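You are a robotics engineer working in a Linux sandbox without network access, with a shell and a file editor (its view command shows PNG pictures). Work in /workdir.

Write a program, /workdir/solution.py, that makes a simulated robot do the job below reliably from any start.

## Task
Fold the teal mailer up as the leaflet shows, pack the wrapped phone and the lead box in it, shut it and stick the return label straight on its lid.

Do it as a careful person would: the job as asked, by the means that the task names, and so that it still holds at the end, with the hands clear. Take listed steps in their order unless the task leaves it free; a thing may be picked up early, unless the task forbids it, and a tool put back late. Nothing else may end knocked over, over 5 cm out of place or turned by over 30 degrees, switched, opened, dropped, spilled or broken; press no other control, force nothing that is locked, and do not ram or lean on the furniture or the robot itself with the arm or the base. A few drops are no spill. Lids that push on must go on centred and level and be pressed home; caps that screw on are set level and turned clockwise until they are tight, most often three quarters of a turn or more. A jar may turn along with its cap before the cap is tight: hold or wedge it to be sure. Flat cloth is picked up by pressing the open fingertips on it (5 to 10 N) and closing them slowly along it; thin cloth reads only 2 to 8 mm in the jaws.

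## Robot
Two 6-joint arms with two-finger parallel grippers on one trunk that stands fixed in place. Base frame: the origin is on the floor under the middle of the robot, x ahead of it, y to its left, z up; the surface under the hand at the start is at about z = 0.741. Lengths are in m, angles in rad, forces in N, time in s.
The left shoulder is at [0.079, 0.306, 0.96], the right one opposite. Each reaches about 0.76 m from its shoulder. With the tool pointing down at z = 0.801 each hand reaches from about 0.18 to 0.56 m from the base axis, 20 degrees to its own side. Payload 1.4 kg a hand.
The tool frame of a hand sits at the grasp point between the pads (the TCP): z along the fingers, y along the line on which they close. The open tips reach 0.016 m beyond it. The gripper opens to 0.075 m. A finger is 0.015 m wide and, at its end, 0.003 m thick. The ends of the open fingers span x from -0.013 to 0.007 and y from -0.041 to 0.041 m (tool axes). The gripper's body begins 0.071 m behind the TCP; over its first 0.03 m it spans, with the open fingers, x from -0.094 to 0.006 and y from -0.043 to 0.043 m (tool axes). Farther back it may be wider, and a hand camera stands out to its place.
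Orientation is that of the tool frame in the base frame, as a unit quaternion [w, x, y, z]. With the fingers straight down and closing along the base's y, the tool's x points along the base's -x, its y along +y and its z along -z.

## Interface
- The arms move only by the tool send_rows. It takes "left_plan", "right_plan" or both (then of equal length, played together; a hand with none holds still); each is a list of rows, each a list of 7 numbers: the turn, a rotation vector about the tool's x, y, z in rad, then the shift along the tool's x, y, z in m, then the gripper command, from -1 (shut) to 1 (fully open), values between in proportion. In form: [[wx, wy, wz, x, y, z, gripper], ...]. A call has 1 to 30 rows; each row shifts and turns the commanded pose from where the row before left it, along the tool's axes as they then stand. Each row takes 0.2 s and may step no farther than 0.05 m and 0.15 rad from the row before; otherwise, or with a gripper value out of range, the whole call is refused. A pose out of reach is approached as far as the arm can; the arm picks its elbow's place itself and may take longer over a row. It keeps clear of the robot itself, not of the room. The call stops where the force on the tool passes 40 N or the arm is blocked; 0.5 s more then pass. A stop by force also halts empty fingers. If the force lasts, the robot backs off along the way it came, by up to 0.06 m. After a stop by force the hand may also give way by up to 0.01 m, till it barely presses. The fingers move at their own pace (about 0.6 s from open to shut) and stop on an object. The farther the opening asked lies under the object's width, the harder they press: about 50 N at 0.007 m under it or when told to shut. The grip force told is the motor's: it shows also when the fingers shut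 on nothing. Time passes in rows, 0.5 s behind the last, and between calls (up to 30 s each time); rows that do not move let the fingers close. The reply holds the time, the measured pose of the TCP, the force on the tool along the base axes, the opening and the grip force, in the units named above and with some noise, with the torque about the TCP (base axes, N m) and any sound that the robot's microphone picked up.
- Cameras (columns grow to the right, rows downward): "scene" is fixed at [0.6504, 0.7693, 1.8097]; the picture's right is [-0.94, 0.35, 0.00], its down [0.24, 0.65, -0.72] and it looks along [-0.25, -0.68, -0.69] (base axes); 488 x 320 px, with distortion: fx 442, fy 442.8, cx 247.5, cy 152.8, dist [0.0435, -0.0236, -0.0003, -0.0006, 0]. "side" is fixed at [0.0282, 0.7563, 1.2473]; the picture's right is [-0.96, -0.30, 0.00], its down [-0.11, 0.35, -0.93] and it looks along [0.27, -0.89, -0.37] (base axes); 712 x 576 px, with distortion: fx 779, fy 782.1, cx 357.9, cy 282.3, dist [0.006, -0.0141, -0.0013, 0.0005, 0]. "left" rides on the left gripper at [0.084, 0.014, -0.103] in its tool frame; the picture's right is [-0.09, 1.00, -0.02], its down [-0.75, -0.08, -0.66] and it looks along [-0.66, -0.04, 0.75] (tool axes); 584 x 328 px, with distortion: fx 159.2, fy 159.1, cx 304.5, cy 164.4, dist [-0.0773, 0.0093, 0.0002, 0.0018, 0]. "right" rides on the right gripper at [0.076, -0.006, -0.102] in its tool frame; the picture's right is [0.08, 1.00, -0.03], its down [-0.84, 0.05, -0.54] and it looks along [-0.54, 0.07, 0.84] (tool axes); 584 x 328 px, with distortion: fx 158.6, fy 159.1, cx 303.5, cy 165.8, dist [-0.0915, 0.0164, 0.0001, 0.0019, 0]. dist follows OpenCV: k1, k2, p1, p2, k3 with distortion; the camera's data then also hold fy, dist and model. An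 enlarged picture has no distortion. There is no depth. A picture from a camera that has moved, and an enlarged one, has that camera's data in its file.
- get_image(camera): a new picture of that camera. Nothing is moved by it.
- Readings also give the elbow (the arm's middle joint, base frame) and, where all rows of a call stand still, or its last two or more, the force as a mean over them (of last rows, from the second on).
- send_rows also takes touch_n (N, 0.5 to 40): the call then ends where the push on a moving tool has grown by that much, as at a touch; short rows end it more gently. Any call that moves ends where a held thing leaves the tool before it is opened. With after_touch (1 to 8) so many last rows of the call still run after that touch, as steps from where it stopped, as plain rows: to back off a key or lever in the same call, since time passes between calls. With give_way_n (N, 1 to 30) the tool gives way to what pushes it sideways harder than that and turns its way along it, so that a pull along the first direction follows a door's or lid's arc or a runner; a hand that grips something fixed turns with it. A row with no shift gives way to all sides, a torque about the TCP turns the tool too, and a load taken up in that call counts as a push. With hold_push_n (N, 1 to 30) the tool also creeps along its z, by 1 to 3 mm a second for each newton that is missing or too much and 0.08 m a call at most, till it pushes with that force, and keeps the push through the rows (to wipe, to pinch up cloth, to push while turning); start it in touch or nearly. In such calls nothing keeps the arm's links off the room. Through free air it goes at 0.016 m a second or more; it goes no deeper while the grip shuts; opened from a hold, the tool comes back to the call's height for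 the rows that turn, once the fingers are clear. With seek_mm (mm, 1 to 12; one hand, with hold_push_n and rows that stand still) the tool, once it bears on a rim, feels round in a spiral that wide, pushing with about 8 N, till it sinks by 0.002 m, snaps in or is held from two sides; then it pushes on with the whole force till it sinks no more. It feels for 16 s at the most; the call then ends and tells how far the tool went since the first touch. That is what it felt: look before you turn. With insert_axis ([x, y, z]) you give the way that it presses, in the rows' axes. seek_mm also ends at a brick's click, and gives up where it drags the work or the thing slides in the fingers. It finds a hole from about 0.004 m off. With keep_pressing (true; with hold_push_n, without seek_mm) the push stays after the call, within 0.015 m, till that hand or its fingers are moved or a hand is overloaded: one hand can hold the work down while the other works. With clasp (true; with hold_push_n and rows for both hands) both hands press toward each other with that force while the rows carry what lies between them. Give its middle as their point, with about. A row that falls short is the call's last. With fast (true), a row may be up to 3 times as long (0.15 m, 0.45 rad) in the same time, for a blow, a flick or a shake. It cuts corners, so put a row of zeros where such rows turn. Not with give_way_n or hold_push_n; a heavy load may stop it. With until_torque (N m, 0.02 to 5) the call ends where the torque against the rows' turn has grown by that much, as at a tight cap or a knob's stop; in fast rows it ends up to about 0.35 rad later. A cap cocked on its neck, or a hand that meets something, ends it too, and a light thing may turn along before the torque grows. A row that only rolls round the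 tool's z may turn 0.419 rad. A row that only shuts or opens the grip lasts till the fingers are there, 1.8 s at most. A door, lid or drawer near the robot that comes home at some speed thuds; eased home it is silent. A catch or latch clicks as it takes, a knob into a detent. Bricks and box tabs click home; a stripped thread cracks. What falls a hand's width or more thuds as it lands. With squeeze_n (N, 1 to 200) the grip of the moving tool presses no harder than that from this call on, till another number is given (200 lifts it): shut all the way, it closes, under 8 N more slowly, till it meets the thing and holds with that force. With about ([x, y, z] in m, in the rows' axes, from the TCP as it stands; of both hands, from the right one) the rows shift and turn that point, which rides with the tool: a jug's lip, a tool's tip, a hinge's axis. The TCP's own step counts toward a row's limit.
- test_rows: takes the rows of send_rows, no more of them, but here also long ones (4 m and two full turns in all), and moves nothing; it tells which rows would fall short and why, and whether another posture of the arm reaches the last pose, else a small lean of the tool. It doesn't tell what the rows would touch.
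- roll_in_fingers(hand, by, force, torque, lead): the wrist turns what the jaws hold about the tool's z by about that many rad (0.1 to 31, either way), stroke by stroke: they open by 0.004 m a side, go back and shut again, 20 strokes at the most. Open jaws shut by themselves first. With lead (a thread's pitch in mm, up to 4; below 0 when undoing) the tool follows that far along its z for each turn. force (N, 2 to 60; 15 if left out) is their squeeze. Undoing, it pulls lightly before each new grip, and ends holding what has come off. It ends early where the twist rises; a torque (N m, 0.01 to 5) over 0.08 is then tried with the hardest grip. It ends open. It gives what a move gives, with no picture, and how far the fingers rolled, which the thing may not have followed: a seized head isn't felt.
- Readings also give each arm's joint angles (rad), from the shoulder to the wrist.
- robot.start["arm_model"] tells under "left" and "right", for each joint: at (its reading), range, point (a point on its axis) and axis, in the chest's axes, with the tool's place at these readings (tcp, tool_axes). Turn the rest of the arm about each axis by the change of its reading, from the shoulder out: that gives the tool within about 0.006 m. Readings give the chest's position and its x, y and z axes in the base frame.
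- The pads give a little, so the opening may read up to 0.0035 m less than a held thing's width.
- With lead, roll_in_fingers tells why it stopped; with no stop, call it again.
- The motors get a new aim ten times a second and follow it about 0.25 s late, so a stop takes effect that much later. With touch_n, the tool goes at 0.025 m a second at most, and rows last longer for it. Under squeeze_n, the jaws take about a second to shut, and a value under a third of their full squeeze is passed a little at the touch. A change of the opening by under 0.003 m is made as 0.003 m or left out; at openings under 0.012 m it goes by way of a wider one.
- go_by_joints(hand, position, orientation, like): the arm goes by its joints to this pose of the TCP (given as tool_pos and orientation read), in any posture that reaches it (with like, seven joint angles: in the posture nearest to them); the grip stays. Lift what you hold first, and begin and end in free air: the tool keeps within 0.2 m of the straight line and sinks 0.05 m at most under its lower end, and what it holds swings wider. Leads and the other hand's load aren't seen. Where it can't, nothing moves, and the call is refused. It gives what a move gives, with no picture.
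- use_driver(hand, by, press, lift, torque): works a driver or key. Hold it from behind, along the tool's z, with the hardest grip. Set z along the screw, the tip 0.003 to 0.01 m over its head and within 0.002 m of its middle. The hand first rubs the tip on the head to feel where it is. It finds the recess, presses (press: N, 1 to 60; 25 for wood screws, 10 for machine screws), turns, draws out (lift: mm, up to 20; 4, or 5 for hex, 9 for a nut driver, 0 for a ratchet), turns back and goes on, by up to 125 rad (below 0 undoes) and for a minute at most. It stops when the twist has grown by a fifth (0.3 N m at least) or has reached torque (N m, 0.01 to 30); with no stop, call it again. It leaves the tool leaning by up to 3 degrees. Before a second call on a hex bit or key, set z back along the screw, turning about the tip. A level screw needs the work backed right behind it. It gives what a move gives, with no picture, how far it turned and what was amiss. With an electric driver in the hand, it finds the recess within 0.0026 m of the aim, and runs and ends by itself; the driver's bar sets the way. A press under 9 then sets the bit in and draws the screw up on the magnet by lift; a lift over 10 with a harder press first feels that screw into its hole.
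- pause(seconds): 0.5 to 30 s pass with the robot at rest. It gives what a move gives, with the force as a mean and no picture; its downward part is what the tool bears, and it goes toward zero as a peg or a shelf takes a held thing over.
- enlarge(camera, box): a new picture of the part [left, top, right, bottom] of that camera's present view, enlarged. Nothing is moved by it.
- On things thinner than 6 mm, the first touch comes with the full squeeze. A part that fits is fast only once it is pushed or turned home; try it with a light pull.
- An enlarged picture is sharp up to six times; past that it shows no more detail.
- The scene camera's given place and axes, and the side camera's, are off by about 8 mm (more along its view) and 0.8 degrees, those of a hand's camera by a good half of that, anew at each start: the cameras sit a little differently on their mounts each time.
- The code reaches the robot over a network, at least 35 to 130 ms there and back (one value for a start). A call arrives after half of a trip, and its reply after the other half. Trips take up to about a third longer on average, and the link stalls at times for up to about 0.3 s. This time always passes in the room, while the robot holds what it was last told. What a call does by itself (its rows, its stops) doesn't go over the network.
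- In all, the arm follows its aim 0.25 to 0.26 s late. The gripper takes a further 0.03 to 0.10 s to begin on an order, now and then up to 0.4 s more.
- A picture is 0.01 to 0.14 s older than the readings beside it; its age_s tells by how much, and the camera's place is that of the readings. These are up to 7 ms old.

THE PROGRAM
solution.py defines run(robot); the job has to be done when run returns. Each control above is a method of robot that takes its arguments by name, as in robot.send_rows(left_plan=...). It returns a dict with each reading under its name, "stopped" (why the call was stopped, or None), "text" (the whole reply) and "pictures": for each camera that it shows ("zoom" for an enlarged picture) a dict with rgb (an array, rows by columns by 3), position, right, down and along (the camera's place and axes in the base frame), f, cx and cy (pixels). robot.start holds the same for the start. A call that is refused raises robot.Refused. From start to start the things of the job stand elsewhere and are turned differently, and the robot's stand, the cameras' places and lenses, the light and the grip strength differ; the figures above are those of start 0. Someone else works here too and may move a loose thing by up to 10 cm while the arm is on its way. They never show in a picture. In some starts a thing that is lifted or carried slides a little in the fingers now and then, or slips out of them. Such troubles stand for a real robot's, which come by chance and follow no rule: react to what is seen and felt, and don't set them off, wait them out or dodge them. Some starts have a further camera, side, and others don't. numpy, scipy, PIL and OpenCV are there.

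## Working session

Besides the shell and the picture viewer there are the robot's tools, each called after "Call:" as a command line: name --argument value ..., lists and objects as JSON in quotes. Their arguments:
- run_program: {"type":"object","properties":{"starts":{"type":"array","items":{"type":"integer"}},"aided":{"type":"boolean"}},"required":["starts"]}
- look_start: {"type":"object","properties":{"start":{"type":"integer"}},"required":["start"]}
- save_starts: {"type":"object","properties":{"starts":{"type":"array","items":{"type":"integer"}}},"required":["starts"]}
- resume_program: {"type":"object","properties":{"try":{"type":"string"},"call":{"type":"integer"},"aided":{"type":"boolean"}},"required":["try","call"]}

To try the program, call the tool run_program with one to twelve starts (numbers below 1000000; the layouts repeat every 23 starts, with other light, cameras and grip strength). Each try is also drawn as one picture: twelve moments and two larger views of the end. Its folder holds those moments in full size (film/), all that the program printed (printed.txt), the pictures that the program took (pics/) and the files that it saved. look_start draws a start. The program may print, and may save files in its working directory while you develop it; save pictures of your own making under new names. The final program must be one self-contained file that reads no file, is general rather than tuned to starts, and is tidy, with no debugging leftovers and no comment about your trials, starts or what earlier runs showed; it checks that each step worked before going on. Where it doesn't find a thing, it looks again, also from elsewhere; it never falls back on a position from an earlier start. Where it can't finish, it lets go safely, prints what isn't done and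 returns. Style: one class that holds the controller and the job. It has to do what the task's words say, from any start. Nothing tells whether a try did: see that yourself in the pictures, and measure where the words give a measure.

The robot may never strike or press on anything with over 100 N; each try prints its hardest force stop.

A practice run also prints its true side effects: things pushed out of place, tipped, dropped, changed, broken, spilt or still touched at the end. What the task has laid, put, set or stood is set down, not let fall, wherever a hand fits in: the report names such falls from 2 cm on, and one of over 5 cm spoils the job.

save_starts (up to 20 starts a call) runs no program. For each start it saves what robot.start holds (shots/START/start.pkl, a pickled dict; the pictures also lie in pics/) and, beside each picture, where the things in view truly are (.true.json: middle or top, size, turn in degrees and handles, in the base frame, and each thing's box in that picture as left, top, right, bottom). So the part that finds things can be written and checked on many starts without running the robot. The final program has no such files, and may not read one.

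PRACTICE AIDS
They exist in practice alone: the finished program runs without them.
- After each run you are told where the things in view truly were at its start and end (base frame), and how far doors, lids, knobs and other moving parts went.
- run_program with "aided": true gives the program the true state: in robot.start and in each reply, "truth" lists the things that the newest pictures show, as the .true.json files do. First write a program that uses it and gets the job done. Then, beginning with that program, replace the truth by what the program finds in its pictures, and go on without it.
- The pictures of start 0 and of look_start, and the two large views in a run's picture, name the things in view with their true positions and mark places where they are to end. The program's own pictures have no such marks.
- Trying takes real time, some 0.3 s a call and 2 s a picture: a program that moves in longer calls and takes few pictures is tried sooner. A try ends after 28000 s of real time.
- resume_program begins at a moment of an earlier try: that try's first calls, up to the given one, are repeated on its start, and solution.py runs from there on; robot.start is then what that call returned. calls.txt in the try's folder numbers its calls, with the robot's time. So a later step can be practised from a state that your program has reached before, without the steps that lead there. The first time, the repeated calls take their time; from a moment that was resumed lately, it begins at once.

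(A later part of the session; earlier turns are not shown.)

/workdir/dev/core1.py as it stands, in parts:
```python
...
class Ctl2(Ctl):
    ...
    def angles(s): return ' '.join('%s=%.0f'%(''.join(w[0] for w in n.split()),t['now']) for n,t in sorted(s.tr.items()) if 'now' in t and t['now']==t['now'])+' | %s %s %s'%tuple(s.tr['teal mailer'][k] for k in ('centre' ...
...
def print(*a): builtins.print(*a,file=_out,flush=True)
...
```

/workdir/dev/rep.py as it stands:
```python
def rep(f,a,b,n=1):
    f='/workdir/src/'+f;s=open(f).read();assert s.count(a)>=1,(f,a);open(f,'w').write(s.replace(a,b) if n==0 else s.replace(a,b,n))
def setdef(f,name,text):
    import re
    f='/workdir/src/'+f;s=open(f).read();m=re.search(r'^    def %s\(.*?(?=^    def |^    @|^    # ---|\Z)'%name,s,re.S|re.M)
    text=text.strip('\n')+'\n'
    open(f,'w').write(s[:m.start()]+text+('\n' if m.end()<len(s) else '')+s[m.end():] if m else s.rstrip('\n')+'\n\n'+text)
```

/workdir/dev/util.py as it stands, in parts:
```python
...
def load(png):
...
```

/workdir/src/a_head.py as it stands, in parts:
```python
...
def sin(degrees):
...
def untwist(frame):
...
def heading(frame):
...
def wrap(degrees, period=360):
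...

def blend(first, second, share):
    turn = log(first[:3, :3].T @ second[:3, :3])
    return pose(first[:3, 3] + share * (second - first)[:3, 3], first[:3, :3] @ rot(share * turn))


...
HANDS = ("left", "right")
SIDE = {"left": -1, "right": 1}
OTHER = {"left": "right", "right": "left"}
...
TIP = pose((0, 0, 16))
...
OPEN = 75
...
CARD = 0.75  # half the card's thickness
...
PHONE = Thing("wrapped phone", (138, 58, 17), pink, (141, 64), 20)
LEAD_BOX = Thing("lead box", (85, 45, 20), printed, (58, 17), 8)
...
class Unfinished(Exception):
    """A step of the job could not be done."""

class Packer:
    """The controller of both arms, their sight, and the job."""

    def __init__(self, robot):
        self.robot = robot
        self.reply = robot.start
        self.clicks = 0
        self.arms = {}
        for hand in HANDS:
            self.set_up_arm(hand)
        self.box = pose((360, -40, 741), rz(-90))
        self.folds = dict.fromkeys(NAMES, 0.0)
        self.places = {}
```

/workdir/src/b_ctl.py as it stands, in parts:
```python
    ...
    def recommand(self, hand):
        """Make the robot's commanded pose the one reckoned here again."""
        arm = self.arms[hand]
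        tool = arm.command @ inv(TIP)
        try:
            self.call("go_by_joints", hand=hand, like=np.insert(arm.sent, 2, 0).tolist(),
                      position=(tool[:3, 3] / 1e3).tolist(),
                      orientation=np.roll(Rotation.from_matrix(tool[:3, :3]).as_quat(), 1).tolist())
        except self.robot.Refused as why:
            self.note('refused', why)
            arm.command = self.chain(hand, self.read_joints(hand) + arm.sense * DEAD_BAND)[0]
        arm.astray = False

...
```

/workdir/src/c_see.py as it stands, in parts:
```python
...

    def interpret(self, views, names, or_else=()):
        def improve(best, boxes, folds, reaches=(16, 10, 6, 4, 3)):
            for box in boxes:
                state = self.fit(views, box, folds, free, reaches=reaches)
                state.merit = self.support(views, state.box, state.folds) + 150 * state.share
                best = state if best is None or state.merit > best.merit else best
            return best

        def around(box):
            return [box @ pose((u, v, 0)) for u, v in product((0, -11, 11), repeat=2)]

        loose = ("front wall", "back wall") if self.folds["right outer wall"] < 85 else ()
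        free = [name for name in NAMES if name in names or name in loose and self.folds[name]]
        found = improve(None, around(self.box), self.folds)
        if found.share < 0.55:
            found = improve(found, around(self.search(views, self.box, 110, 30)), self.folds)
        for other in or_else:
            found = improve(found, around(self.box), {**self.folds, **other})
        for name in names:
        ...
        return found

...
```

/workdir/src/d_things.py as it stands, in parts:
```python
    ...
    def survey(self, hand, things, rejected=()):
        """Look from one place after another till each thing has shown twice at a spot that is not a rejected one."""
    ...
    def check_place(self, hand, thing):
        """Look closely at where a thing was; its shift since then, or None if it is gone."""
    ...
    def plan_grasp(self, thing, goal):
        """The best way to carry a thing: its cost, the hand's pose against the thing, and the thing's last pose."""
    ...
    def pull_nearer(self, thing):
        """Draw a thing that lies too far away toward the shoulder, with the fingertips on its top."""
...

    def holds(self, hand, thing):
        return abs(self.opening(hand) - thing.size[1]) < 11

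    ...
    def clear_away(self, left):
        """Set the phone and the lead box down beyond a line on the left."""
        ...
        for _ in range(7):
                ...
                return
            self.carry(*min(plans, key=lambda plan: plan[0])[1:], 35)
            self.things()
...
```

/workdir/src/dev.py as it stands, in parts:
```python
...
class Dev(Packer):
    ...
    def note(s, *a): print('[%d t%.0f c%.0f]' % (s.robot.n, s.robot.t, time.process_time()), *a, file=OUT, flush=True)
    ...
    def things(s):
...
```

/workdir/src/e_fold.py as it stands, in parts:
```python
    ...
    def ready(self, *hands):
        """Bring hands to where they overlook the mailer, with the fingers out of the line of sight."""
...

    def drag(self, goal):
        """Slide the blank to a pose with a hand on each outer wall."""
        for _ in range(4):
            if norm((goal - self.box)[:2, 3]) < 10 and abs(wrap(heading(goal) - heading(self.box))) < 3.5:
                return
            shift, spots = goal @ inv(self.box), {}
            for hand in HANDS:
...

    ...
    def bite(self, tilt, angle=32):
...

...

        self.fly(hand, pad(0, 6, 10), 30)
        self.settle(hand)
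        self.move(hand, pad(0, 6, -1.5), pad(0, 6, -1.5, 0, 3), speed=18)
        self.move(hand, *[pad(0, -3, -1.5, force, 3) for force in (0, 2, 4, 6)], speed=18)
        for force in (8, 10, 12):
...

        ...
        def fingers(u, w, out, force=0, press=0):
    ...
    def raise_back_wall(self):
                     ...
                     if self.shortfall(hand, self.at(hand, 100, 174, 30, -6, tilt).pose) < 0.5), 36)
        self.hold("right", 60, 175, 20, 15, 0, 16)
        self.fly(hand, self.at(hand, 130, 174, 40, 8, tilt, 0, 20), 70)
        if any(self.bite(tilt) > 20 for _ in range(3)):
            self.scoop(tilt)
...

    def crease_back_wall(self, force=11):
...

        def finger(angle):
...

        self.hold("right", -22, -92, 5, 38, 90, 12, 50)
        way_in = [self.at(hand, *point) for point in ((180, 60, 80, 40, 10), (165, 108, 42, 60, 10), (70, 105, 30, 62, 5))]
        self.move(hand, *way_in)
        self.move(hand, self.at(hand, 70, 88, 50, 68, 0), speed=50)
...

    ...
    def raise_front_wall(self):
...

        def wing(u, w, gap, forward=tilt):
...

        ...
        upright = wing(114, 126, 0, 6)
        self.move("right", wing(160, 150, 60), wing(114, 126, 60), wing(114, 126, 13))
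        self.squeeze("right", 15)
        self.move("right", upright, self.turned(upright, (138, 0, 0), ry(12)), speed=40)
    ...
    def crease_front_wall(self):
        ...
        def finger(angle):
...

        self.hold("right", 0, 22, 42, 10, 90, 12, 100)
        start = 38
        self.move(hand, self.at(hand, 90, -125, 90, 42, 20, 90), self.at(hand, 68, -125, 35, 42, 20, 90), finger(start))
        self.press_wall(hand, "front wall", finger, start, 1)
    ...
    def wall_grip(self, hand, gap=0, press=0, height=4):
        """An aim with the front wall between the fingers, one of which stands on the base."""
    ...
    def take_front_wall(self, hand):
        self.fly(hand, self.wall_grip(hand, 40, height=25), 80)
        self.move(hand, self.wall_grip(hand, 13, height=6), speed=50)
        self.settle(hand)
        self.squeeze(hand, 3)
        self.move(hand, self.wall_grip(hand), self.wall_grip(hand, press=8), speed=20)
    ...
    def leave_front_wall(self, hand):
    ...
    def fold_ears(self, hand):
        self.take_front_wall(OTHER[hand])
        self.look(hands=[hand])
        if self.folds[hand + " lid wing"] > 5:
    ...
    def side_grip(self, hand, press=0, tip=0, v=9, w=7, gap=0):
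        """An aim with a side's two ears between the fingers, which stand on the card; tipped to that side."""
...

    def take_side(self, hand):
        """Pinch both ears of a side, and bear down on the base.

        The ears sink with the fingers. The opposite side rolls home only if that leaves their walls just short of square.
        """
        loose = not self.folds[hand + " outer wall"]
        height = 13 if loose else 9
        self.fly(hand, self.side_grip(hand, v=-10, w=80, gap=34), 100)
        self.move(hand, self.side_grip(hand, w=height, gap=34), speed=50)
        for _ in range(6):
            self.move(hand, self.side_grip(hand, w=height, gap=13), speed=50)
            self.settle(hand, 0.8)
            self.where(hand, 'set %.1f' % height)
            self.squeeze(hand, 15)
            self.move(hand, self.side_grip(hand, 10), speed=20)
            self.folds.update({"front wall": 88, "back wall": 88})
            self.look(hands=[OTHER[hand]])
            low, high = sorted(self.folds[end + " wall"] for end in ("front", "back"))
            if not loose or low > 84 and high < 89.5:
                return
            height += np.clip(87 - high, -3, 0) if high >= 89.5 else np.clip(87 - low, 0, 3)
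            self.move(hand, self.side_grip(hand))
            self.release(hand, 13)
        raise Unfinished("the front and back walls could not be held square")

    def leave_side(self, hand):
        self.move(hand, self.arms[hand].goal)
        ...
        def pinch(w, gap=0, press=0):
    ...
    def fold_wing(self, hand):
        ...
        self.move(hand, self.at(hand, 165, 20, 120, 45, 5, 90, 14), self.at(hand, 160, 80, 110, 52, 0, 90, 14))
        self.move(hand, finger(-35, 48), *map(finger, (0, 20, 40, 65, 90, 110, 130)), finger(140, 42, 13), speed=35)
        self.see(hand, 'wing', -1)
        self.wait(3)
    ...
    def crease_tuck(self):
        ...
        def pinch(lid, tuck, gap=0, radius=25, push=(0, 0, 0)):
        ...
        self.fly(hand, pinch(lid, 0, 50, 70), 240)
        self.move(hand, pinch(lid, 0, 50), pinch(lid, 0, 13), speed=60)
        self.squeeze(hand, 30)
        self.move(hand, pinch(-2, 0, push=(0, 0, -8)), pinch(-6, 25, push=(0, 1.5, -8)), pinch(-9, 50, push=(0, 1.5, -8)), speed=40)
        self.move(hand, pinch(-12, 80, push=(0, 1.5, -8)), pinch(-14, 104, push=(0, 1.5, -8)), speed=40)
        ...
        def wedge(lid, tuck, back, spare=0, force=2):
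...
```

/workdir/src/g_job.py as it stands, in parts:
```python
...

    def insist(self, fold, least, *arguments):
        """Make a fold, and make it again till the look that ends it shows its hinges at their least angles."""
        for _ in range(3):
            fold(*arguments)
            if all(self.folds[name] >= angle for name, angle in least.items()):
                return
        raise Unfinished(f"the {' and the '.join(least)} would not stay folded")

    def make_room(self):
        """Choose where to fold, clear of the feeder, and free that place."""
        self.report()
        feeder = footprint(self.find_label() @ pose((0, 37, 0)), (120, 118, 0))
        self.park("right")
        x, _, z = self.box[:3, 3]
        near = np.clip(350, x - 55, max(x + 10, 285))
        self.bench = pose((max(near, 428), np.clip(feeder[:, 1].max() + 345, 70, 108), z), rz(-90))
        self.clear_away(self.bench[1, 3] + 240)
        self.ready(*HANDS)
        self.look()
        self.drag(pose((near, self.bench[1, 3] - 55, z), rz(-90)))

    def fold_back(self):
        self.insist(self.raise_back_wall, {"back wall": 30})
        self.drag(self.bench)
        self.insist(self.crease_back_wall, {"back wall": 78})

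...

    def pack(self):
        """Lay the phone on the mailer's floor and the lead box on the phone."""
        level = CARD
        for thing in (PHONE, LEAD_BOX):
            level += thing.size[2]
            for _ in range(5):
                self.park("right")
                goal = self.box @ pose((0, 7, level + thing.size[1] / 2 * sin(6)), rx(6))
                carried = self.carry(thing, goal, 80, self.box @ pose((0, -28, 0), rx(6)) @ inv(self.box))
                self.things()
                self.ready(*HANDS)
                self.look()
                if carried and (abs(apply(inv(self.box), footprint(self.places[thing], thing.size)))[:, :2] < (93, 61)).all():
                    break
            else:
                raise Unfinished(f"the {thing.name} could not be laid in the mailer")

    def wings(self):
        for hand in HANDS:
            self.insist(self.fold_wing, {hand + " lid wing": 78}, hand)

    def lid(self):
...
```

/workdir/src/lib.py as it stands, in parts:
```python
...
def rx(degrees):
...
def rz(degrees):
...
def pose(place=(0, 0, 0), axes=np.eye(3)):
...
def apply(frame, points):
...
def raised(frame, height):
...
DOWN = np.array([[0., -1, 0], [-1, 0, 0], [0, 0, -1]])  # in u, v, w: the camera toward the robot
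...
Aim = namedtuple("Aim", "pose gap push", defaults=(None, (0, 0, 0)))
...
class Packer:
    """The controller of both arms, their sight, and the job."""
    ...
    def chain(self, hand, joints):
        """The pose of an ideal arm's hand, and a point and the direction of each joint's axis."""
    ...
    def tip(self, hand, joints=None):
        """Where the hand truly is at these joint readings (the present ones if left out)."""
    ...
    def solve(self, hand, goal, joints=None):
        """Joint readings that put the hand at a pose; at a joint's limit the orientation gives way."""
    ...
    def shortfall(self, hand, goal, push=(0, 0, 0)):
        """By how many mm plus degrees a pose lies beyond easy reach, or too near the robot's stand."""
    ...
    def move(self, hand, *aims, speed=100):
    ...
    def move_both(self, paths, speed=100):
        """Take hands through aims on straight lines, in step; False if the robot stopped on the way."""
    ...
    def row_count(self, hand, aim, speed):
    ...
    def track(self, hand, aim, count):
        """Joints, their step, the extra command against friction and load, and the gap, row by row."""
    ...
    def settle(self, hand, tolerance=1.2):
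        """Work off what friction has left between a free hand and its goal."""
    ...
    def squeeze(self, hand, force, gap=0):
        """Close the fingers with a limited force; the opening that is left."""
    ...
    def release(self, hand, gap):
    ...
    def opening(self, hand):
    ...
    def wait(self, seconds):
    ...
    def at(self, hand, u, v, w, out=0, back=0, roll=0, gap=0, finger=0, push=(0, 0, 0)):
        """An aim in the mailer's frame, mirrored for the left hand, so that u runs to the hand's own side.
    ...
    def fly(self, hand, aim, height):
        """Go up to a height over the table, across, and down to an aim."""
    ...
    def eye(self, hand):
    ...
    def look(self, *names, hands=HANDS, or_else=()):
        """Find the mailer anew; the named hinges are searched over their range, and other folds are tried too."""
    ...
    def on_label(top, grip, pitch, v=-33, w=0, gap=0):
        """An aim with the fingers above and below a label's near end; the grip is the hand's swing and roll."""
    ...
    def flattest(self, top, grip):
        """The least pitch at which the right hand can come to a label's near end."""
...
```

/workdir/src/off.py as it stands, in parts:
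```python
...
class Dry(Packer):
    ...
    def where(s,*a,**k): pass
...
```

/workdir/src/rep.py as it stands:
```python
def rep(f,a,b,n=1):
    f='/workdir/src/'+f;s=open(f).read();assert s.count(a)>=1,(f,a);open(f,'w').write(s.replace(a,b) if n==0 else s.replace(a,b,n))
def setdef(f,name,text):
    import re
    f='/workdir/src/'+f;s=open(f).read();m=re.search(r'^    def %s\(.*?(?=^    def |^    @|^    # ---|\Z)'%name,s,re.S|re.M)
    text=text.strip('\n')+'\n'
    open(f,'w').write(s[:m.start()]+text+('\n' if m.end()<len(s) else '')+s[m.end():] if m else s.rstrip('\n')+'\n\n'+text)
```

```bash
cd /workdir; python3 - <<'E'
import glob,pickle,numpy as np,re,os,sys
sys.path.insert(0,'src')
n=0
for d in sorted(glob.glob('runs/0[789]*')):
    fs=sorted(glob.glob(d+'/look*.pkl'));out=[]
    for f in fs:
        try: k=pickle.load(open(f,'rb'))
        except Exception as e: continue
        if 'after' not in k: continue
        n+=1
        a,b=k['box'],k['after'][0];s=(b-a)[:2,3];y=np.degrees(np.arctan2(b[1,0],b[0,0])-np.arctan2(a[1,0],a[0,0]))
        if np.hypot(*s)>18: out.append('%d:(%.0f,%.0f,%.0f)'%(k['n'],*s,y))
    if len(fs)>5 or out: print(d[5:],len(fs),*out)
print(n)
E
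```

```text
072_start21 8
073_start5 8
074_start13 9
074_start14 13
074_start3 13
074_start4 16 107:(21,-1,-12) 266:(-23,24,-14) 296:(9,-17,-12)
074_start9 16 105:(9,-23,-15)
075_start14 1 319:(99,-15,33)
079_start14 6 458:(-69,-6,-7)
088_start0 25 400:(0,20,0)
088_start12 19 189:(-12,-16,-11)
088_start20 26
088_start5 23 524:(-122,-143,35) 593:(36,24,-26)
089_start0 13 348:(29,22,-17) 389:(20,5,-10)
090_start0 11 482:(-8,20,1)
092_start12 21
092_start20 20
092_start5 20
092_start8 20
093_start5 13
094_start1 26
094_start10 29 623:(-19,3,6)
094_start12 27
094_start19 26 546:(49,-17,-4) 646:(33,-8,-14) 677:(24,-17,1) 697:(-62,49,2) 734:(58,-53,-19)
094_start20 26
094_start8 20
486
```

```bash
cd /workdir; for d in runs/0[6789]*; do n=$(grep -c "\] grasp" $d/out.txt 2>/dev/null); [ "${n:-0}" -gt 0 ] && echo -n "${d#runs/}:$n " && grep -A1 "\] grasp" $d/out.txt | grep "left the tool" | cut -c1-120; done; echo; grep -h "things" runs/09[24]*/out.txt | sed 's/.*wrap/wrap/' | awk 'NR%3==0' | head -20
```

```text
067_start13:2 067_start21:2 067_start4:2 067_start5:2 074_start0:2 074_start13:2 074_start14:2 074_start3:2 074_start4:2 074_start9:2 076_start14:2 077_start14:2 078_start14:2 079_start14:2 088_start0:4 088_start12:3 088_start20:4 088_start5:4 092_start12:2 092_start20:2 092_start5:2 092_start8:2 093_start5:2 094_start1:4 094_start10:4 094_start12:4 094_start19:8   !! call 485 t786 ['left_plan'] STOP stopped in row 6 (left hand): the held thing left the tool
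094_start20:5 094_start8:2 
wrap (480,212) 27 err (-1,4) 0 lead (304,425) -92 err (-2,3) -1
wrap (515,413) 91 err (-4,6) -0 lead (410,418) -92 err (-6,-1) -1
wrap (593,213) 74 err (-2,1) 1 lead (344,418) 90 err (-4,3) 1
wrap (453,99) 83 err (-0,-1) -0 lead (449,97) -97 err (-0,-1) -1
wrap (435,68) -99 err (-2,0) 0 lead (301,385) -90 err (-2,1) 0
wrap (424,388) -90 err (-2,4) 1
wrap (602,140) 58 err (3,4) 1 lead (364,408) 90 err (-1,8) 0
wrap (478,66) -97 err (3,-3) -0 lead (364,408) 90 err (-1,8) 0
wrap (478,66) -97 err (-58,22) 14 lead (598,25) 69 err (6,-0) 0
wrap (481,208) 27 err (-1,0) 0 lead (361,261) 178 err (-1,-1) -0
wrap (431,95) 89 err (-2,-0) 0 lead (302,418) 89 err (-2,0) -1
wrap (459,420) -90 err (-2,1) 0 lead (358,422) -90 err (-2,-0) 0
```

```bash
cd /workdir; grep -h "grasp\|things" runs/094_start20/out.txt runs/088_start20/out.txt runs/092_start20/out.txt runs/088_start12/out.txt| sed 's/retu.*wrap/wrap/' | cut -c1-170; sed -n '/checkpoint pack/,/checkpoint lid/p' runs/094_start10/out.txt | cut -c1-200 | grep -v "left the tool"
```

```text
[93 t110 c5] grasp lead box [  0.    0.  -15.    3.1   0.    0. ] 27.900000000000002
[108 t123 c5] things wrap (481,208) 27 err (-1,0) 0 lead (361,261) 178 err (-1,-1) -0
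[116 t137 c6] grasp lead box [  0.    0.  -15.    3.1   0.    0. ] 45.8
[124 t149 c6] things wrap (481,208) 27 err (-1,0) 0 lead (302,418) 89 err (-2,0) -1
[131 t162 c6] grasp wrapped phone [  0.    0.  -12.    0.    3.1   0. ] 57.9
[141 t175 c6] things wrap (403,426) 90 err (-1,1) 0 lead (302,418) 89 err (-2,0) -1
[502 t801 c19] grasp wrapped phone [  0.    0.  -12.    0.    3.1   0. ] 57.9
[512 t816 c19] things wrap (431,95) 89 err (-2,-0) 0 lead (302,418) 89 err (-2,0) -1
[528 t841 c19] grasp lead box [  0.    0.  -15.    0.    3.1   0. ] 46.0
[537 t855 c20] things wrap (431,95) 89 err (-2,-0) 0 lead (428,92) 90 err (-1,-1) -1
[103 t117 c6] grasp lead box [  0.    0.  -15.    3.1   0.    0. ] 46.199999999999996
[109 t127 c6] things wrap (478,212) 28 err (-3,5) 1 lead (302,416) 89 err (-1,3) -0
[117 t141 c6] grasp wrapped phone [  0.    0.  -12.    0.    3.1   0. ] 57.9
[125 t152 c6] things wrap (405,427) 90 err (-0,3) 0 lead (302,416) 89 err (-1,3) -0
[512 t778 c23] grasp wrapped phone [  0.    0.  -12.    0.    3.1   0. ] 57.9
[522 t793 c23] things wrap (422,105) 86 err (-1,-0) 0 lead (302,416) 89 err (-1,3) -0
[535 t808 c24] grasp lead box [  0.    0.  -15.    0.    3.1   0. ] 46.199999999999996
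[543 t825 c24] things wrap (422,105) 86 err (-1,-0) 0 lead (419,100) -92 err (-1,-0) -0
[105 t118 c5] grasp lead box [  0.    0.  -15.    3.1   0.    0. ] 46.199999999999996
[113 t130 c6] things wrap (480,212) 27 err (-1,4) 0 lead (304,425) -92 err (-2,3) -1
[121 t143 c6] grasp wrapped phone [  0.    0.  -12.    0.    3.1   0. ] 57.9
[130 t155 c6] things wrap (403,421) 90 err (-1,2) 1 lead (304,425) -92 err (-2,3) -1
[122 t128 c7] grasp wrapped phone [  0.    0.  -12.    3.1   0.    0. ] 57.8
[130 t140 c7] things wrap (424,382) 90 err (-1,1) 0
[141 t156 c7] grasp lead box [  0.    0.  -15.    3.1  -0.   -0.4] 28.1
[162 t174 c8] things wrap (424,382) 90 err (-1,1) 0
[168 t184 c9] grasp lead box [  0.    0.  -15.    3.1   0.    0. ] 41.2
[175 t197 c9] things wrap (424,382) 90 err (-1,1) 0
[529 t826 c22] == checkpoint pack call 529
[544 t850 c22]  (1,-1,0) yaw -1 tilt 0 fw=89 lW=156
[544 t850 c22] wing l (61.0,39.7,103.3) miss (7,-1,-8) rot 2 F (1,-4,0) gap 13.1 
[555 t872 c23] look 451 0.53 [436.  64.] -98.7 err [ 0. -1.] -0.7 tilt 0 fw=88 bw=90 l=0 lW=88(89)
[569 t897 c24]  (-8,-2,0) yaw 2 tilt 0 fw=90 rW=145
[569 t897 c24] wing r (61.9,41.4,105.6) miss (8,1,-5) rot 2 F (5,-4,1) gap 12.9 
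[580 t918 c25] look 543 0.63 [435.  73.] -97.6 err [-0.  1.] -0.6 tilt 0 fw=88 bw=90 l=2 rW=82(83)
[581 t920 c25] == checkpoint wings call 581
[592 t939 c25]  (1,-1,0) yaw -0 tilt 0 bw=88 l=-6 tf=95
[592 t939 c25] 100 l (11.6,56.2,161.5) miss (-3,-1,-3) rot 5 F (0,-0,9) gap 1.3 
[598 t949 c25] look 506 0.59 [432.  74.] -98.7 err [-1.  1.] -0.7 tilt 0 fw=88 bw=90 l=2 tf=52
[609 t968 c26]  (1,-7,1) yaw 1 tilt 1 fw=90 bw=91 l=31 tf=139
[609 t968 c26] l74 l (13.5,14.0,114.4) miss (-2,24,28) rot 7 F (1,3,6) gap 40.9 
[613 t973 c26]  (0,-15,0) yaw 4 tilt 0 fw=89 bw=91 l=86 tf=94 rW=88
[613 t973 c26] press l (14.8,-5.0,62.5) miss (-0,10,3) rot 3 F (1,1,11) gap 69.5 
[621 t984 c26] free (-1,-19,0) yaw 6 tilt 0 rW=88 rwt=98 riw=82
[623 t984 c27] look 400 0.44 [413.  77.] -93.1 err [-0. -1.] -0.1 tilt 0 fw=88 bw=90 l=91 rwt=90(98) riw=90(82)
[624 t986 c27] == checkpoint lid call 624
```

```bash
cd /workdir; dev/T <<'E'
j=dry('094_start20','lid',425,93,-91)
print(j.arms['right'].limits, j.arms['right'].points)
top=pose((376,-322,j.box[2,3]+74),rz(-71))
a=j.arms['right']
above=pose(top[:3,3]+(-40,0,90),rz(-90)@rx(10)@DOWN)
for grip in [(30,-90),(30,90),(-30,90)]:
    a.goal=above;a.joints=j.solve('right',above);a.gap=75
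    aim=j.on_label(top,grip,j.flattest(top,grip),-60,0,26)
    over=Aim(raised(aim.pose,76),26)
    rows=Packer.track(j,'right',over,j.row_count('right',over,200))+Packer.track(j,'right',aim,2)
    print(grip,j.flattest(top,grip),len(rows))
    for k in [0,8,12,14,16,18,20,len(rows)-1]:
        if k<len(rows):
            T,P,_=j.chain('right',rows[k][0]);print(k,np.round(rows[k][0],2).tolist(),'tip',T[:3,3].round(),'cam',apply(T,(90,0,-130)).round(),'elbow',P[2].round(),'wr',P[3].round())
E
```

```text
[[-2.6 -1.5  0.  -1.5  0.  -2.1]
 [ 3.   2.1  3.1  1.5  3.1  2.1]] [[  60.  -300.1  919.2]
 [  77.2 -289.9  960.1]
 [ 132.6 -257.3 1216.2]
 [ 349.9 -129.2 1217.4]
 [ 383.8 -109.2 1143.3]
 [ 349.5 -129.  1108.1]]
(30, -90) 25 14
0 [-0.15, 0.09, 1.96, 0.98, 1.45, -0.1] tip [ 333. -322.  903.] cam [ 227. -332. 1021.] elbow [ 104. -306. 1223.] wr [ 346. -342. 1162.]
8 [-0.67, 0.36, 2.02, 1.05, 0.69, -0.2] tip [ 323. -335.  896.] cam [ 203. -382.  987.] elbow [ 148. -369. 1207.] wr [ 316. -501. 1072.]
12 [-0.83, 0.55, 2.23, 0.77, 0.39, -0.19] tip [ 318. -339.  856.] cam [ 179. -374.  921.] elbow [ 166. -417. 1185.] wr [ 263. -523.  978.]
13 [-0.83, 0.68, 2.23, 0.63, 0.39, -0.19] tip [ 318. -339.  818.] cam [ 178. -373.  883.] elbow [ 185. -438. 1165.] wr [ 262. -523.  940.]
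(30, 90) 50 19
0 [-0.09, 0.03, 2.02, 0.92, 1.51, -0.19] tip [ 334. -322.  904.] cam [ 223. -337. 1015.] elbow [  88. -303. 1224.] wr [ 332. -325. 1164.]
8 [-0.2, -0.2, 2.29, 0.74, 1.25, -1.04] tip [ 327. -331.  897.] cam [ 232. -429.  977.] elbow [  28. -294. 1219.] wr [ 266. -341. 1150.]
12 [-0.29, -0.35, 2.46, 0.66, 1.11, -1.5] tip [ 323. -335.  893.] cam [ 251. -458.  962.] elbow [  -6. -280. 1209.] wr [ 224. -349. 1134.]
14 [-0.36, -0.41, 2.54, 0.62, 1.03, -1.75] tip [ 321. -337.  892.] cam [ 262. -467.  959.] elbow [ -20. -270. 1202.] wr [ 204. -354. 1122.]
16 [-0.43, -0.47, 2.63, 0.57, 0.95, -2.01] tip [ 320. -337.  890.] cam [ 272. -472.  959.] elbow [ -30. -259. 1196.] wr [ 185. -357. 1108.]
18 [-0.42, -0.21, 2.85, 0.1, 0.95, -2.01] tip [ 318. -336.  814.] cam [ 270. -470.  883.] elbow [  28. -286. 1218.] wr [ 184. -356. 1033.]
18 [-0.42, -0.21, 2.85, 0.1, 0.95, -2.01] tip [ 318. -336.  814.] cam [ 270. -470.  883.] elbow [  28. -286. 1218.] wr [ 184. -356. 1033.]
(-30, 90) 50 17
0 [-0.04, 0.01, 2.04, 0.89, 1.58, -0.19] tip [ 334. -322.  903.] cam [ 222. -333. 1014.] elbow [  83. -301. 1224.] wr [ 328. -312. 1163.]
8 [0.23, -0.32, 2.51, 0.5, 1.9, -0.93] tip [ 325. -333.  895.] cam [ 222. -384. 1003.] elbow [  -1. -314. 1211.] wr [ 227. -261. 1118.]
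12 [0.33, -0.47, 2.77, 0.25, 2.04, -1.34] tip [ 321. -338.  890.] cam [ 229. -390. 1008.] elbow [ -35. -333. 1195.] wr [ 176. -260. 1077.]
14 [0.36, -0.54, 2.91, 0.1, 2.1, -1.56] tip [ 319. -341.  888.] cam [ 231. -387. 1011.] elbow [ -48. -341. 1187.] wr [ 152. -265. 1053.]
16 [0.39, 0.03, 3.0, -0.47, 2.14, -1.48] tip [ 316. -341.  813.] cam [ 233. -382.  941.] elbow [  86. -290. 1224.] wr [ 165. -257.  987.]
16 [0.39, 0.03, 3.0, -0.47, 2.14, -1.48] tip [ 316. -341.  813.] cam [ 233. -382.  941.] elbow [  86. -290. 1224.] wr [ 165. -257.  987.]
```

```bash
cd /workdir; for s in 1 12 20; do sed -n '/checkpoint pack/,/checkpoint lid/p' runs/094_start$s/out.txt | grep -v "left the tool\|checkpoint" | sed 's/ t[0-9]* c[0-9]*\]/]/; s/ tilt 0//; s/ fw=[0-9()]*//; s/ bw=[0-9()]*//' | cut -c1-130; echo; done
```

```text
[511]  (3,0,0) yaw -0 lW=155
[511] wing l (60.7,39.3,105.3) miss (7,-1,-6) rot 1 F (3,-4,-1) gap 13.2 
[522] look 462 0.55 [458.  97.] -97.1 err [1. 0.] -0.1 l=0 lW=88(90)
[537]  (-1,3,0) yaw 1 rW=150
[537] wing r (65.9,44.1,107.0) miss (12,4,-4) rot 3 F (5,-2,1) gap 12.8 
[548] look 578 0.67 [462. 100.] -95.0 err [2. 3.] 1.0 l=1 rW=85(86)
[560]  (4,1,0) yaw -1 tf=90
[560] 100 l (14.2,57.5,163.4) miss (-1,-0,-1) rot 7 F (0,-1,9) gap 1.2 
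[566] look 549 0.64 [463.  99.] -95.8 err [1. 3.] 0.2 l=3 tf=49
[577]  (3,-0,0) yaw -1 l=79 tf=114
[577] l74 l (13.5,-17.0,79.3) miss (-1,-8,-4) rot 2 F (2,-2,6) gap 39.2 
[581]  (1,-3,0) yaw 1 l=92 tf=88
[581] press l (16.8,-13.9,60.4) miss (2,1,2) rot 1 F (1,-1,10) gap 70.4 
[589] free (1,-3,0) yaw 1
[591] look 531 0.62 [462. 102.] -94.8 err [3. 3.] 0.2 l=92

[542]  (4,3,0) yaw -1 lW=150
[542] wing l (62.6,41.4,101.6) miss (9,1,-9) rot 2 F (3,-3,0) gap 13.3 
[553] look 578 0.69 [441.  74.] -98.0 err [-1.  2.] -0.0 l=1 lW=86(86)
[568]  (1,3,0) yaw 1 rW=154
[568] wing r (64.0,42.2,104.1) miss (10,2,-7) rot 2 F (5,-3,1) gap 12.7 
[579] look 563 0.65 [443.  75.] -97.1 err [-2.  3.] -0.1 l=2 rW=88(88)
[591]  (3,1,0) yaw 0 l=-9 tf=98
[591] 100 l (12.7,58.2,163.6) miss (-2,1,-1) rot 4 F (0,-1,9) gap 1.4 
[597] look 533 0.62 [441.  76.] -97.8 err [-1.  3.] 0.2 l=3 tf=54
[608]  (2,2,0) yaw -0 l=79 tf=115
[608] l74 l (14.2,-15.8,77.6) miss (-1,-7,-6) rot 1 F (1,-0,6) gap 39.0 
[612]  (1,-3,0) yaw 2 l=92 tf=88
[612] press l (17.4,-12.5,59.8) miss (2,3,1) rot 1 F (1,-1,14) gap 69.3 
[620] free (1,-3,0) yaw 2
[622] look 573 0.70 [439.  78.] -96.2 err [1. 3.] -0.2 l=92

[558]  (1,3,0) yaw -1 lW=162
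[558] wing l (59.6,43.7,105.4) miss (6,4,-5) rot 2 F (2,-3,0) gap 13.9 
[569] look 607 0.72 [434.  91.] -91.0 err [ 0. -0.] -0.0 l=2 lW=91(93)
[584]  (-1,-4,0) yaw 0 rW=158
[584] wing r (60.0,39.1,106.9) miss (6,-1,-4) rot 2 F (4,-5,-0) gap 12.8 
[595] look 618 0.72 [429.  92.] -91.1 err [-1.  0.] -0.1 l=-0 rW=90(91)
[607]  (0,0,0) yaw 0 l=-9 tf=95
[607] 100 l (12.0,59.6,163.5) miss (-3,2,-1) rot 7 F (2,0,9) gap 1.5 
[613] look 596 0.69 [427.  92.] -91.0 err [-1.  0.] 0.0 l=2 tf=53
[624]  (0,1,0) yaw -0 l=76 tf=114
[624] l74 l (15.3,-14.2,77.8) miss (0,-6,-7) rot 2 F (2,-1,6) gap 41.4 
[628]  (0,0,0) yaw -0 l=92 tf=88
[628] press l (17.5,-14.1,57.8) miss (2,1,-0) rot 1 F (1,-2,12) gap 69.7 
[636] free (0,0,0) yaw -0
[638] look 609 0.69 [427.  93.] -91.1 err [-1.  1.] -0.1 l=92
```

```bash
cd /workdir/src; python3 - <<'E'
from rep import *
# --- side grip
setdef('e_fold.py','take_side','''
    def take_side(self, hand):
        """Pinch both ears of a side, and bear down on the base.

        The ears sink with the fingers. The opposite side rolls home only if that leaves their walls just short of square.
        """
        loose = not self.folds[hand + " outer wall"]
        height = 10 if loose else 9
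        self.fly(hand, self.side_grip(hand, v=-10, w=80, gap=34), 100)
        self.move(hand, self.side_grip(hand, w=height, gap=34), speed=50)
        for tolerance in (2.6, 2.6, 2.6, 3, 3, 3.5, 4, 5):
            self.move(hand, self.side_grip(hand, w=height, gap=13), speed=50)
            self.settle(hand, 0.8)
            self.where(hand, 'set %.1f' % height)
            self.squeeze(hand, 15)
            self.move(hand, self.side_grip(hand, 10), speed=20)
            self.folds.update({"front wall": 88, "back wall": 88})
            self.look(hands=[OTHER[hand]])
            short = 87 - np.array([self.folds["front wall"], self.folds["back wall"]])
            if not loose or abs(short).max() < tolerance:
                return
            height += np.clip(0.6 * short.mean(), -2, 3)
            self.move(hand, self.side_grip(hand))
            self.release(hand, 13)
        raise Unfinished("the front and back walls could not be held square")
''')
# --- wing
rep('e_fold.py','''        self.take_front_wall(OTHER[hand])
        self.move(hand, self.at(hand, 165, 20, 120, 45, 5, 90, 14),''','''        last = finger(140, 42 if self.folds[hand + " lid wing"] < 60 else 50, 13)
        self.take_front_wall(OTHER[hand])
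        self.move(hand, self.at(hand, 165, 20, 120, 45, 5, 90, 14),''')
rep('e_fold.py','''90, 110, 130)), finger(140, 42, 13), speed=35)''','''90, 110, 130)),
                  last._replace(push=self.box[:3, :3] @ (-SIDE[hand], 0, 0.6)), speed=35)''')
rep('g_job.py','" lid wing": 78}','" lid wing": 85}')
# --- keeping the mailer in its place
rep('e_fold.py','''    def drag(self, goal):
        """Slide the blank to a pose with a hand on each outer wall."""
        for _ in range(4):
            if norm((goal - self.box)[:2, 3]) < 10 and abs(wrap(heading(goal) - heading(self.box))) < 3.5:
                return
''','''    def drag(self, goal):
''')
setdef('e_fold.py','drag','''
    def drag(self):
        """Slide the blank to the work place with a hand on each outer wall."""
        shift, spots = self.bench @ inv(self.box), {}
        for hand in HANDS:
            options = [self.at(hand, 120, v, 1, 10, back, roll).pose
                       for v, roll, back in product((-10, 35, 85), (90, 60), (0, 10, 20, 30))
                       if v < 56 or not self.folds["back wall"]]
            spots[hand] = min(options, key=lambda spot: round(sum(
                self.shortfall(hand, raised(frame, height)) for frame in (spot, shift @ spot) for height in (0, 50))))
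            self.fly(hand, Aim(raised(spots[hand], 20), 0), 90)
        self.move_both({hand: [spots[hand], Aim(spots[hand], 0, (0, 0, -3))] for hand in HANDS}, 40)
        ends = {hand: shift @ self.tip(hand) for hand in HANDS}
        aims = {hand: shift @ spots[hand] for hand in HANDS}
        for _ in range(3):
            self.move_both({hand: [Aim(aims[hand], 0, (0, 0, -3))] for hand in HANDS}, 40)
            aims = {hand: pose((ends[hand] - self.tip(hand))[:3, 3].clip(-15, 15) * (0.8, 0.8, 0)) @ aims[hand]
                    for hand in HANDS}
        self.move_both({hand: [shift @ spots[hand], raised(shift @ spots[hand], 90)] for hand in HANDS})
        self.box = self.bench

    def tow(self):
        """Slide the mailer to the work place by its upright front wall."""
        hand = min(HANDS, key=lambda hand: round(self.shortfall(hand, self.wall_grip(hand, height=80).pose)))
        self.take_front_wall(hand)
        self.move(hand, self.wall_grip(hand))
        self.box = self.bench
        self.move(hand, self.wall_grip(hand, height=6), speed=40)
        self.leave_front_wall(hand)
        self.ready(*HANDS)

    def put_in_place(self, tolerance=35):
        """Bring the mailer to the work place, if it lies farther from it than a tolerance."""
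        for _ in range(4):
            if distance(self.box, self.bench) < tolerance:
                return
            self.drag() if self.folds["front wall"] < 68 else self.tow()
            self.look()
        if distance(self.box, self.bench) > 35:
            raise Unfinished("the mailer could not be slid to where both hands reach it")
''')
rep('a_head.py','''def blend(first''','''def distance(first, second):
    """How far two poses on the table lie apart; a degree counts as 3 mm."""
    return max(norm((first - second)[:2, 3]), 3 * abs(heading(inv(first) @ second)))


def blend(first''')
rep('g_job.py','''            fold(*arguments)
''','''            self.put_in_place()
            fold(*arguments)
''')
rep('g_job.py','''        self.bench = pose((max(near, 428), np.clip(feeder[:, 1].max() + 345, 70, 108), z), rz(-90))
        self.clear_away(self.bench[1, 3] + 240)
        self.ready(*HANDS)
        self.look()
        self.drag(pose((near, self.bench[1, 3] - 55, z), rz(-90)))
''','''        self.bench = pose((near, np.clip(feeder[:, 1].max() + 290, 15, 53), z), rz(-90))
        self.clear_away(self.bench[1, 3] + 295)
        self.ready(*HANDS)
        self.look()
        self.put_in_place(10)
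''')
rep('g_job.py','''        self.drag(self.bench)
''','''        self.bench = pose((max(0, 428 - self.bench[0, 3]), 55, 0)) @ self.bench
        self.put_in_place(10)
''')
# --- carrying
setdef('d_things.py','carry','''
    def pick_up(self, thing, goal, height):
        """Lift a thing till its underside is at a height; the hand's pose against the thing at its goal, or None."""
        hand = "left"
        for _ in range(4):
            _, grasp, end = self.plan_grasp(thing, goal)
            if grasp is None:
                self.pull_nearer(thing)
                continue
            self.fly(hand, Aim(self.places[thing] @ grasp @ pose((0, 0, -70)), OPEN), height + 50)
            shift = self.check_place(hand, thing)
            if shift is None:
                self.survey(hand, [thing])
            elif shift < 20:
                break
        else:
            return None
        spot = self.places[thing] @ grasp
        self.move(hand, Aim(raised(spot, 30), thing.size[1] + 17))
        self.settle(hand, 2)
        self.move(hand, spot, speed=50)
        self.squeeze(hand, thing.squeeze, thing.size[1] - 18)
        self.wait(0.5)
        self.note('grasp', thing.name, untwist(grasp), self.opening(hand))
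        if self.holds(thing) and self.move(hand, raised(spot, height), speed=120) and self.holds(thing):
            return inv(goal) @ end @ grasp
        self.lose(thing)
        return None

    def lose(self, thing):
        """Open the left hand after a failed grasp, and find the thing again."""
        self.release("left", OPEN)
        self.move("left", raised(self.arms["left"].goal, max(0, self.box[2, 3] + 90 - self.arms["left"].goal[2, 3])))
        if self.check_place("left", thing) is None:
            self.survey("left", [thing])

    def bring(self, thing, spot, height):
        """Take the held thing over a place of the hand; False if it has slipped out."""
        self.move("left", raised(spot, self.box[2, 3] + height + 5 - spot[2, 3]), speed=120)
        self.settle("left", 2)
        return self.holds(thing)

    def set_down(self, thing, goal, hold, slant=np.eye(4)):
        """Lower the held thing to its goal, let it go, and see where it lies."""
        hand = "left"
        self.move(hand, goal @ hold, speed=60)
        self.release(hand, min(OPEN, max(self.opening(hand), thing.size[1]) + 8))
        self.move(hand, raised(slant @ self.arms[hand].goal, 80))
        self.places[thing] = pose(goal[:3, 3], rz(heading(goal)))
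        self.lose(thing)

    def carry(self, thing, goal):
        """Move a thing to another place on the table."""
        hold = self.pick_up(thing, goal, 35)
        if hold is not None:
            self.set_down(thing, goal, hold) if self.bring(thing, goal @ hold, 35) else self.lose(thing)

    def put_in(self, thing, level):
        """Lay a thing in the mailer with its top at a level, coming in on a slant that stays clear of the lid."""
        goal, slant = pose((0, 7, level + thing.size[1] / 2 * sin(6)), rx(6)), pose((0, -28, 0), rx(6))
        hold = self.pick_up(thing, self.box @ goal, 80)
        for _ in range(3 * (hold is not None)):
            box = self.box
            if not self.bring(thing, box @ slant @ goal @ hold, 80):
                return self.lose(thing)
            self.look(hands=["right"])
            if distance(box, self.box) < 7:
                self.box = box
                break
        if hold is not None:
            self.set_down(thing, self.box @ goal, hold, self.box @ slant @ inv(self.box))
''')
rep('d_things.py','''    def holds(self, hand, thing):
        return abs(self.opening(hand) - thing.size[1]) < 11''','''    def holds(self, thing):
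        return abs(self.opening("left") - thing.size[1]) < 11''')
rep('d_things.py','''[1:], 35)''','''[1:])''')
setdef('g_job.py','pack','''
    def pack(self):
        """Lay the phone on the mailer's floor and the lead box on the phone."""
        level = CARD
        for thing in (PHONE, LEAD_BOX):
            level += thing.size[2]
            for _ in range(5):
                self.put_in_place()
                self.put_in(thing, level)
                self.things()
                self.ready(*HANDS)
                self.look()
                if (abs((inv(self.box) @ self.places[thing])[:2, 3]) < (70, 50)).all():
                    break
            else:
                raise Unfinished(f"the {thing.name} could not be laid in the mailer")
''')
E
grep -n "def lose" -A6 d_things.py
```

```text
112:    def lose(self, thing):
113-        """Open the left hand after a failed grasp, and find the thing again."""
114-        self.release("left", OPEN)
115-        self.move("left", raised(self.arms["left"].goal, max(0, self.box[2, 3] + 90 - self.arms["left"].goal[2, 3])))
116-        if self.check_place("left", thing) is None:
117-            self.survey("left", [thing])
118-
```

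```bash
cd /workdir/src; python3 - <<'E'
from rep import *
rep('d_things.py','self.lose(','self.open_and_find(',0)
rep('d_things.py','''    def lose(self, thing):
        """Open the left hand after a failed grasp, and find the thing again."""''','''    def open_and_find(self, thing):
        """Open and lift the left hand, and see where a thing lies now."""''')
setdef('d_things.py','put_in','''
    def put_in(self, thing, level):
        """Lay a thing in the mailer with its top at a level, coming in on a slant that stays clear of the lid."""
        goal = self.box @ pose((0, 7, level + thing.size[1] / 2 * sin(6)), rx(6))
        slant = self.box @ pose((0, -28, 0), rx(6)) @ inv(self.box)
        hold = self.pick_up(thing, goal, 80)
        if hold is None:
            return
        source = raised(self.arms["left"].goal, -80) @ inv(hold)
        held = self.bring(thing, slant @ goal @ hold, 80)
        if held and self.has_moved("right"):
            goal, slant = source, np.eye(4)
            held = self.bring(thing, goal @ hold, 80)
        self.set_down(thing, goal, hold, slant) if held else self.open_and_find(thing)
''')
rep('c_see.py','''    def interpret(self, views''','''    def has_moved(self, hand):
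        """Whether a hand that overlooks the mailer sees it elsewhere than it was."""
        box, folds = self.box, self.folds
        seen = self.look(hands=[hand]).box
        self.box, self.folds = box, folds
        self.note('watch %.0f' % distance(box, seen))
        return distance(box, seen) > 13

    def watch(self, hand):
        if self.has_moved(hand):
            raise Disturbed

    def interpret(self, views''')
rep('a_head.py','''class Packer:''','''class Disturbed(Exception):
    """The mailer was moved while a hand was on its way to it."""


class Packer:''')
setdef('g_job.py','insist','''
    def insist(self, fold, least, *arguments):
        """Make a fold, and make it again till the look that ends it shows its hinges at their least angles."""
        for _ in range(4):
            try:
                self.put_in_place()
                fold(*arguments)
            except Disturbed:
                self.note('DISTURBED')
                self.let_loose()
                self.ready(*HANDS)
                self.look()
            if all(self.folds[name] >= angle for name, angle in least.items()):
                return
        raise Unfinished(f"the {' and the '.join(least)} would not stay folded")

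    def let_loose(self):
        for hand, arm in self.arms.items():
            self.move(hand, arm.goal)
            self.release(hand, max(arm.gap, 30))
''')
rep('e_fold.py','''        self.hold("right", 60, 175, 20, 15, 0, 16)
''','''        self.hold("right", 60, 175, 20, 15, 0, 16)
        self.watch("left")
''')
rep('e_fold.py','''        self.hold("right", -22, -92, 5, 38, 90, 12, 50)
''','''        self.hold("right", -22, -92, 5, 38, 90, 12, 50)
        self.watch(hand)
''')
rep('e_fold.py','''        self.hold("right", 0, 22, 42, 10, 90, 12, 100)
''','''        self.hold("right", 0, 22, 42, 10, 90, 12, 100)
        self.watch(hand)
''')
rep('e_fold.py','''        self.move("right", wing(160, 150, 60), wing(114, 126, 60), wing(114, 126, 13))
''','''        self.move("right", wing(160, 150, 60), wing(114, 126, 60))
        self.watch(hand)
        self.grip("right", 13)
''')
rep('e_fold.py','''        self.fly(hand, self.wall_grip(hand, 40, height=25), 80)
        self.move(hand, self.wall_grip(hand, 13, height=6), speed=50)
        self.settle(hand)
''','''        self.fly(hand, self.wall_grip(hand, 40, height=75), 80)
        self.watch(OTHER[hand])
        self.move(hand, self.wall_grip(hand, 40, height=25), self.wall_grip(hand, 13, height=6), speed=60)
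        self.settle(hand)
        self.watch(OTHER[hand])
''')
rep('e_fold.py','''        self.move(hand, self.side_grip(hand, w=height, gap=34), speed=50)
''','''        self.watch(OTHER[hand])
        self.move(hand, self.side_grip(hand, w=height, gap=34), speed=50)
        self.watch(OTHER[hand])
''')
rep('e_fold.py','''        self.move(hand, pinch(lid, 0, 50), pinch(lid, 0, 13), speed=60)
''','''        self.move(hand, pinch(lid, 0, 50), pinch(lid, 0, 13), speed=60)
        self.watch("right")
''')
rep('e_fold.py','''        self.settle(hand)
        self.move(hand, wedge(lid, tuck, 0, 12, 1)''','''        self.settle(hand)
        self.watch("right")
        self.move(hand, wedge(lid, tuck, 0, 12, 1)''')
rep('e_fold.py','''        self.watch("left")
''','''        self.watch(hand)
''')
# --- rehearsal
setdef('b_ctl.py','fly','''
    def flight(self, start, aim, height):
        """The aims that lead up to a height over the table, across, and down to an aim."""
        over = [raised(frame, max(0, self.box[2, 3] + height - frame[2, 3])) for frame in (start, aim.pose)]
        return [Aim(over[0]), Aim(over[1], aim.gap), aim]

    def fly(self, hand, aim, height):
        arm = self.arms[hand]
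        aims = self.flight(arm.goal, aim, height)
        if not np.allclose(aims[0].pose, arm.goal) or arm.push.any():
            self.move(hand, aims[0], speed=200)
        self.recommand(hand)
        self.move(hand, *aims, speed=200)
        if arm.astray:
            self.recommand(hand)

    def passable(self, hand, aims):
        """Whether the robot finds that a hand would get through some aims; nothing moves."""
        arm = self.arms[hand]
        state = dict(vars(arm))
        try:
            track = [row for aim in aims for row in self.track(hand, aim, self.row_count(hand, aim, 200))]
        except Unfinished:
            return False
        finally:
            vars(arm).update(state)
        stops = [arm.command] + [self.chain(hand, track[round(k)][0])[0] for k in np.linspace(0, len(track) - 1, 30)]
        changes = [untwist(TIP @ inv(before) @ after @ inv(TIP)) for before, after in zip(stops, stops[1:])]
        try:
            answer = self.robot.test_rows(**{hand + "_plan": [[*c[3:], *c[:3] / 1e3, 0] for c in changes]})["text"]
        except self.robot.Refused as why:
            self.note('refused', why)
            return False
        self.answer = answer
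        return "short" not in answer
''')
rep('b_ctl.py','''        """Make the robot's commanded pose the one reckoned here again."""
        arm = self.arms[hand]
''','''        """Make the robot's commanded pose for a free hand the one reckoned here, if the two have parted."""
        arm = self.arms[hand]
        if not arm.astray and norm((self.tip(hand) - arm.goal)[:3, 3]) < 12:
            return
        self.note('astray', hand, arm.astray, (self.tip(hand) - arm.goal)[:3, 3])
''')
setdef('x_exp.py','grips','''
    def grips(self):
        L=[(566,-201,-99),(481,-386,-92),(534,-435,-103),(376,-322,-71),(577,-269,-122),(339,-300,-90)]
        goal=self.box@pose((20,0,57))
        for x,y,yaw in L:
            top=pose((x,y,self.box[2,3]+74),rz(yaw))
            above=[pose(top[:3,3]+(-40,0,90),rz(-90)@rx(back)@DOWN) for back in (10,0,20,30)]
            self.fly("right",Aim(min(above,key=lambda spot:round(self.shortfall("right",spot))),OPEN),160)
            for grip in product((-30,-15,0,15,30,45),(90,-90)):
                p,q=self.flattest(top,grip),max(20,self.flattest(goal,grip))
                if max(p,q)>45: continue
                A=self.flight(self.arms['right'].goal,self.on_label(top,grip,p,-60,0,26),150)+[self.on_label(top,grip,p)]
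                B=self.flight(A[-1].pose,self.on_label(goal,grip,q),155)
                r=[]
                for aims in (A,A+B):
                    self.answer='-';self.passable('right',aims);r.append(self.answer.replace('\\n',' ')[:170])
                self.note(x,y,yaw,grip,p,q,r[0],'|',r[1] if r[1]!=r[0] else '')
''')
E
./build.py grips 094_start20 lid
```

```text
094_start20 call 639
```

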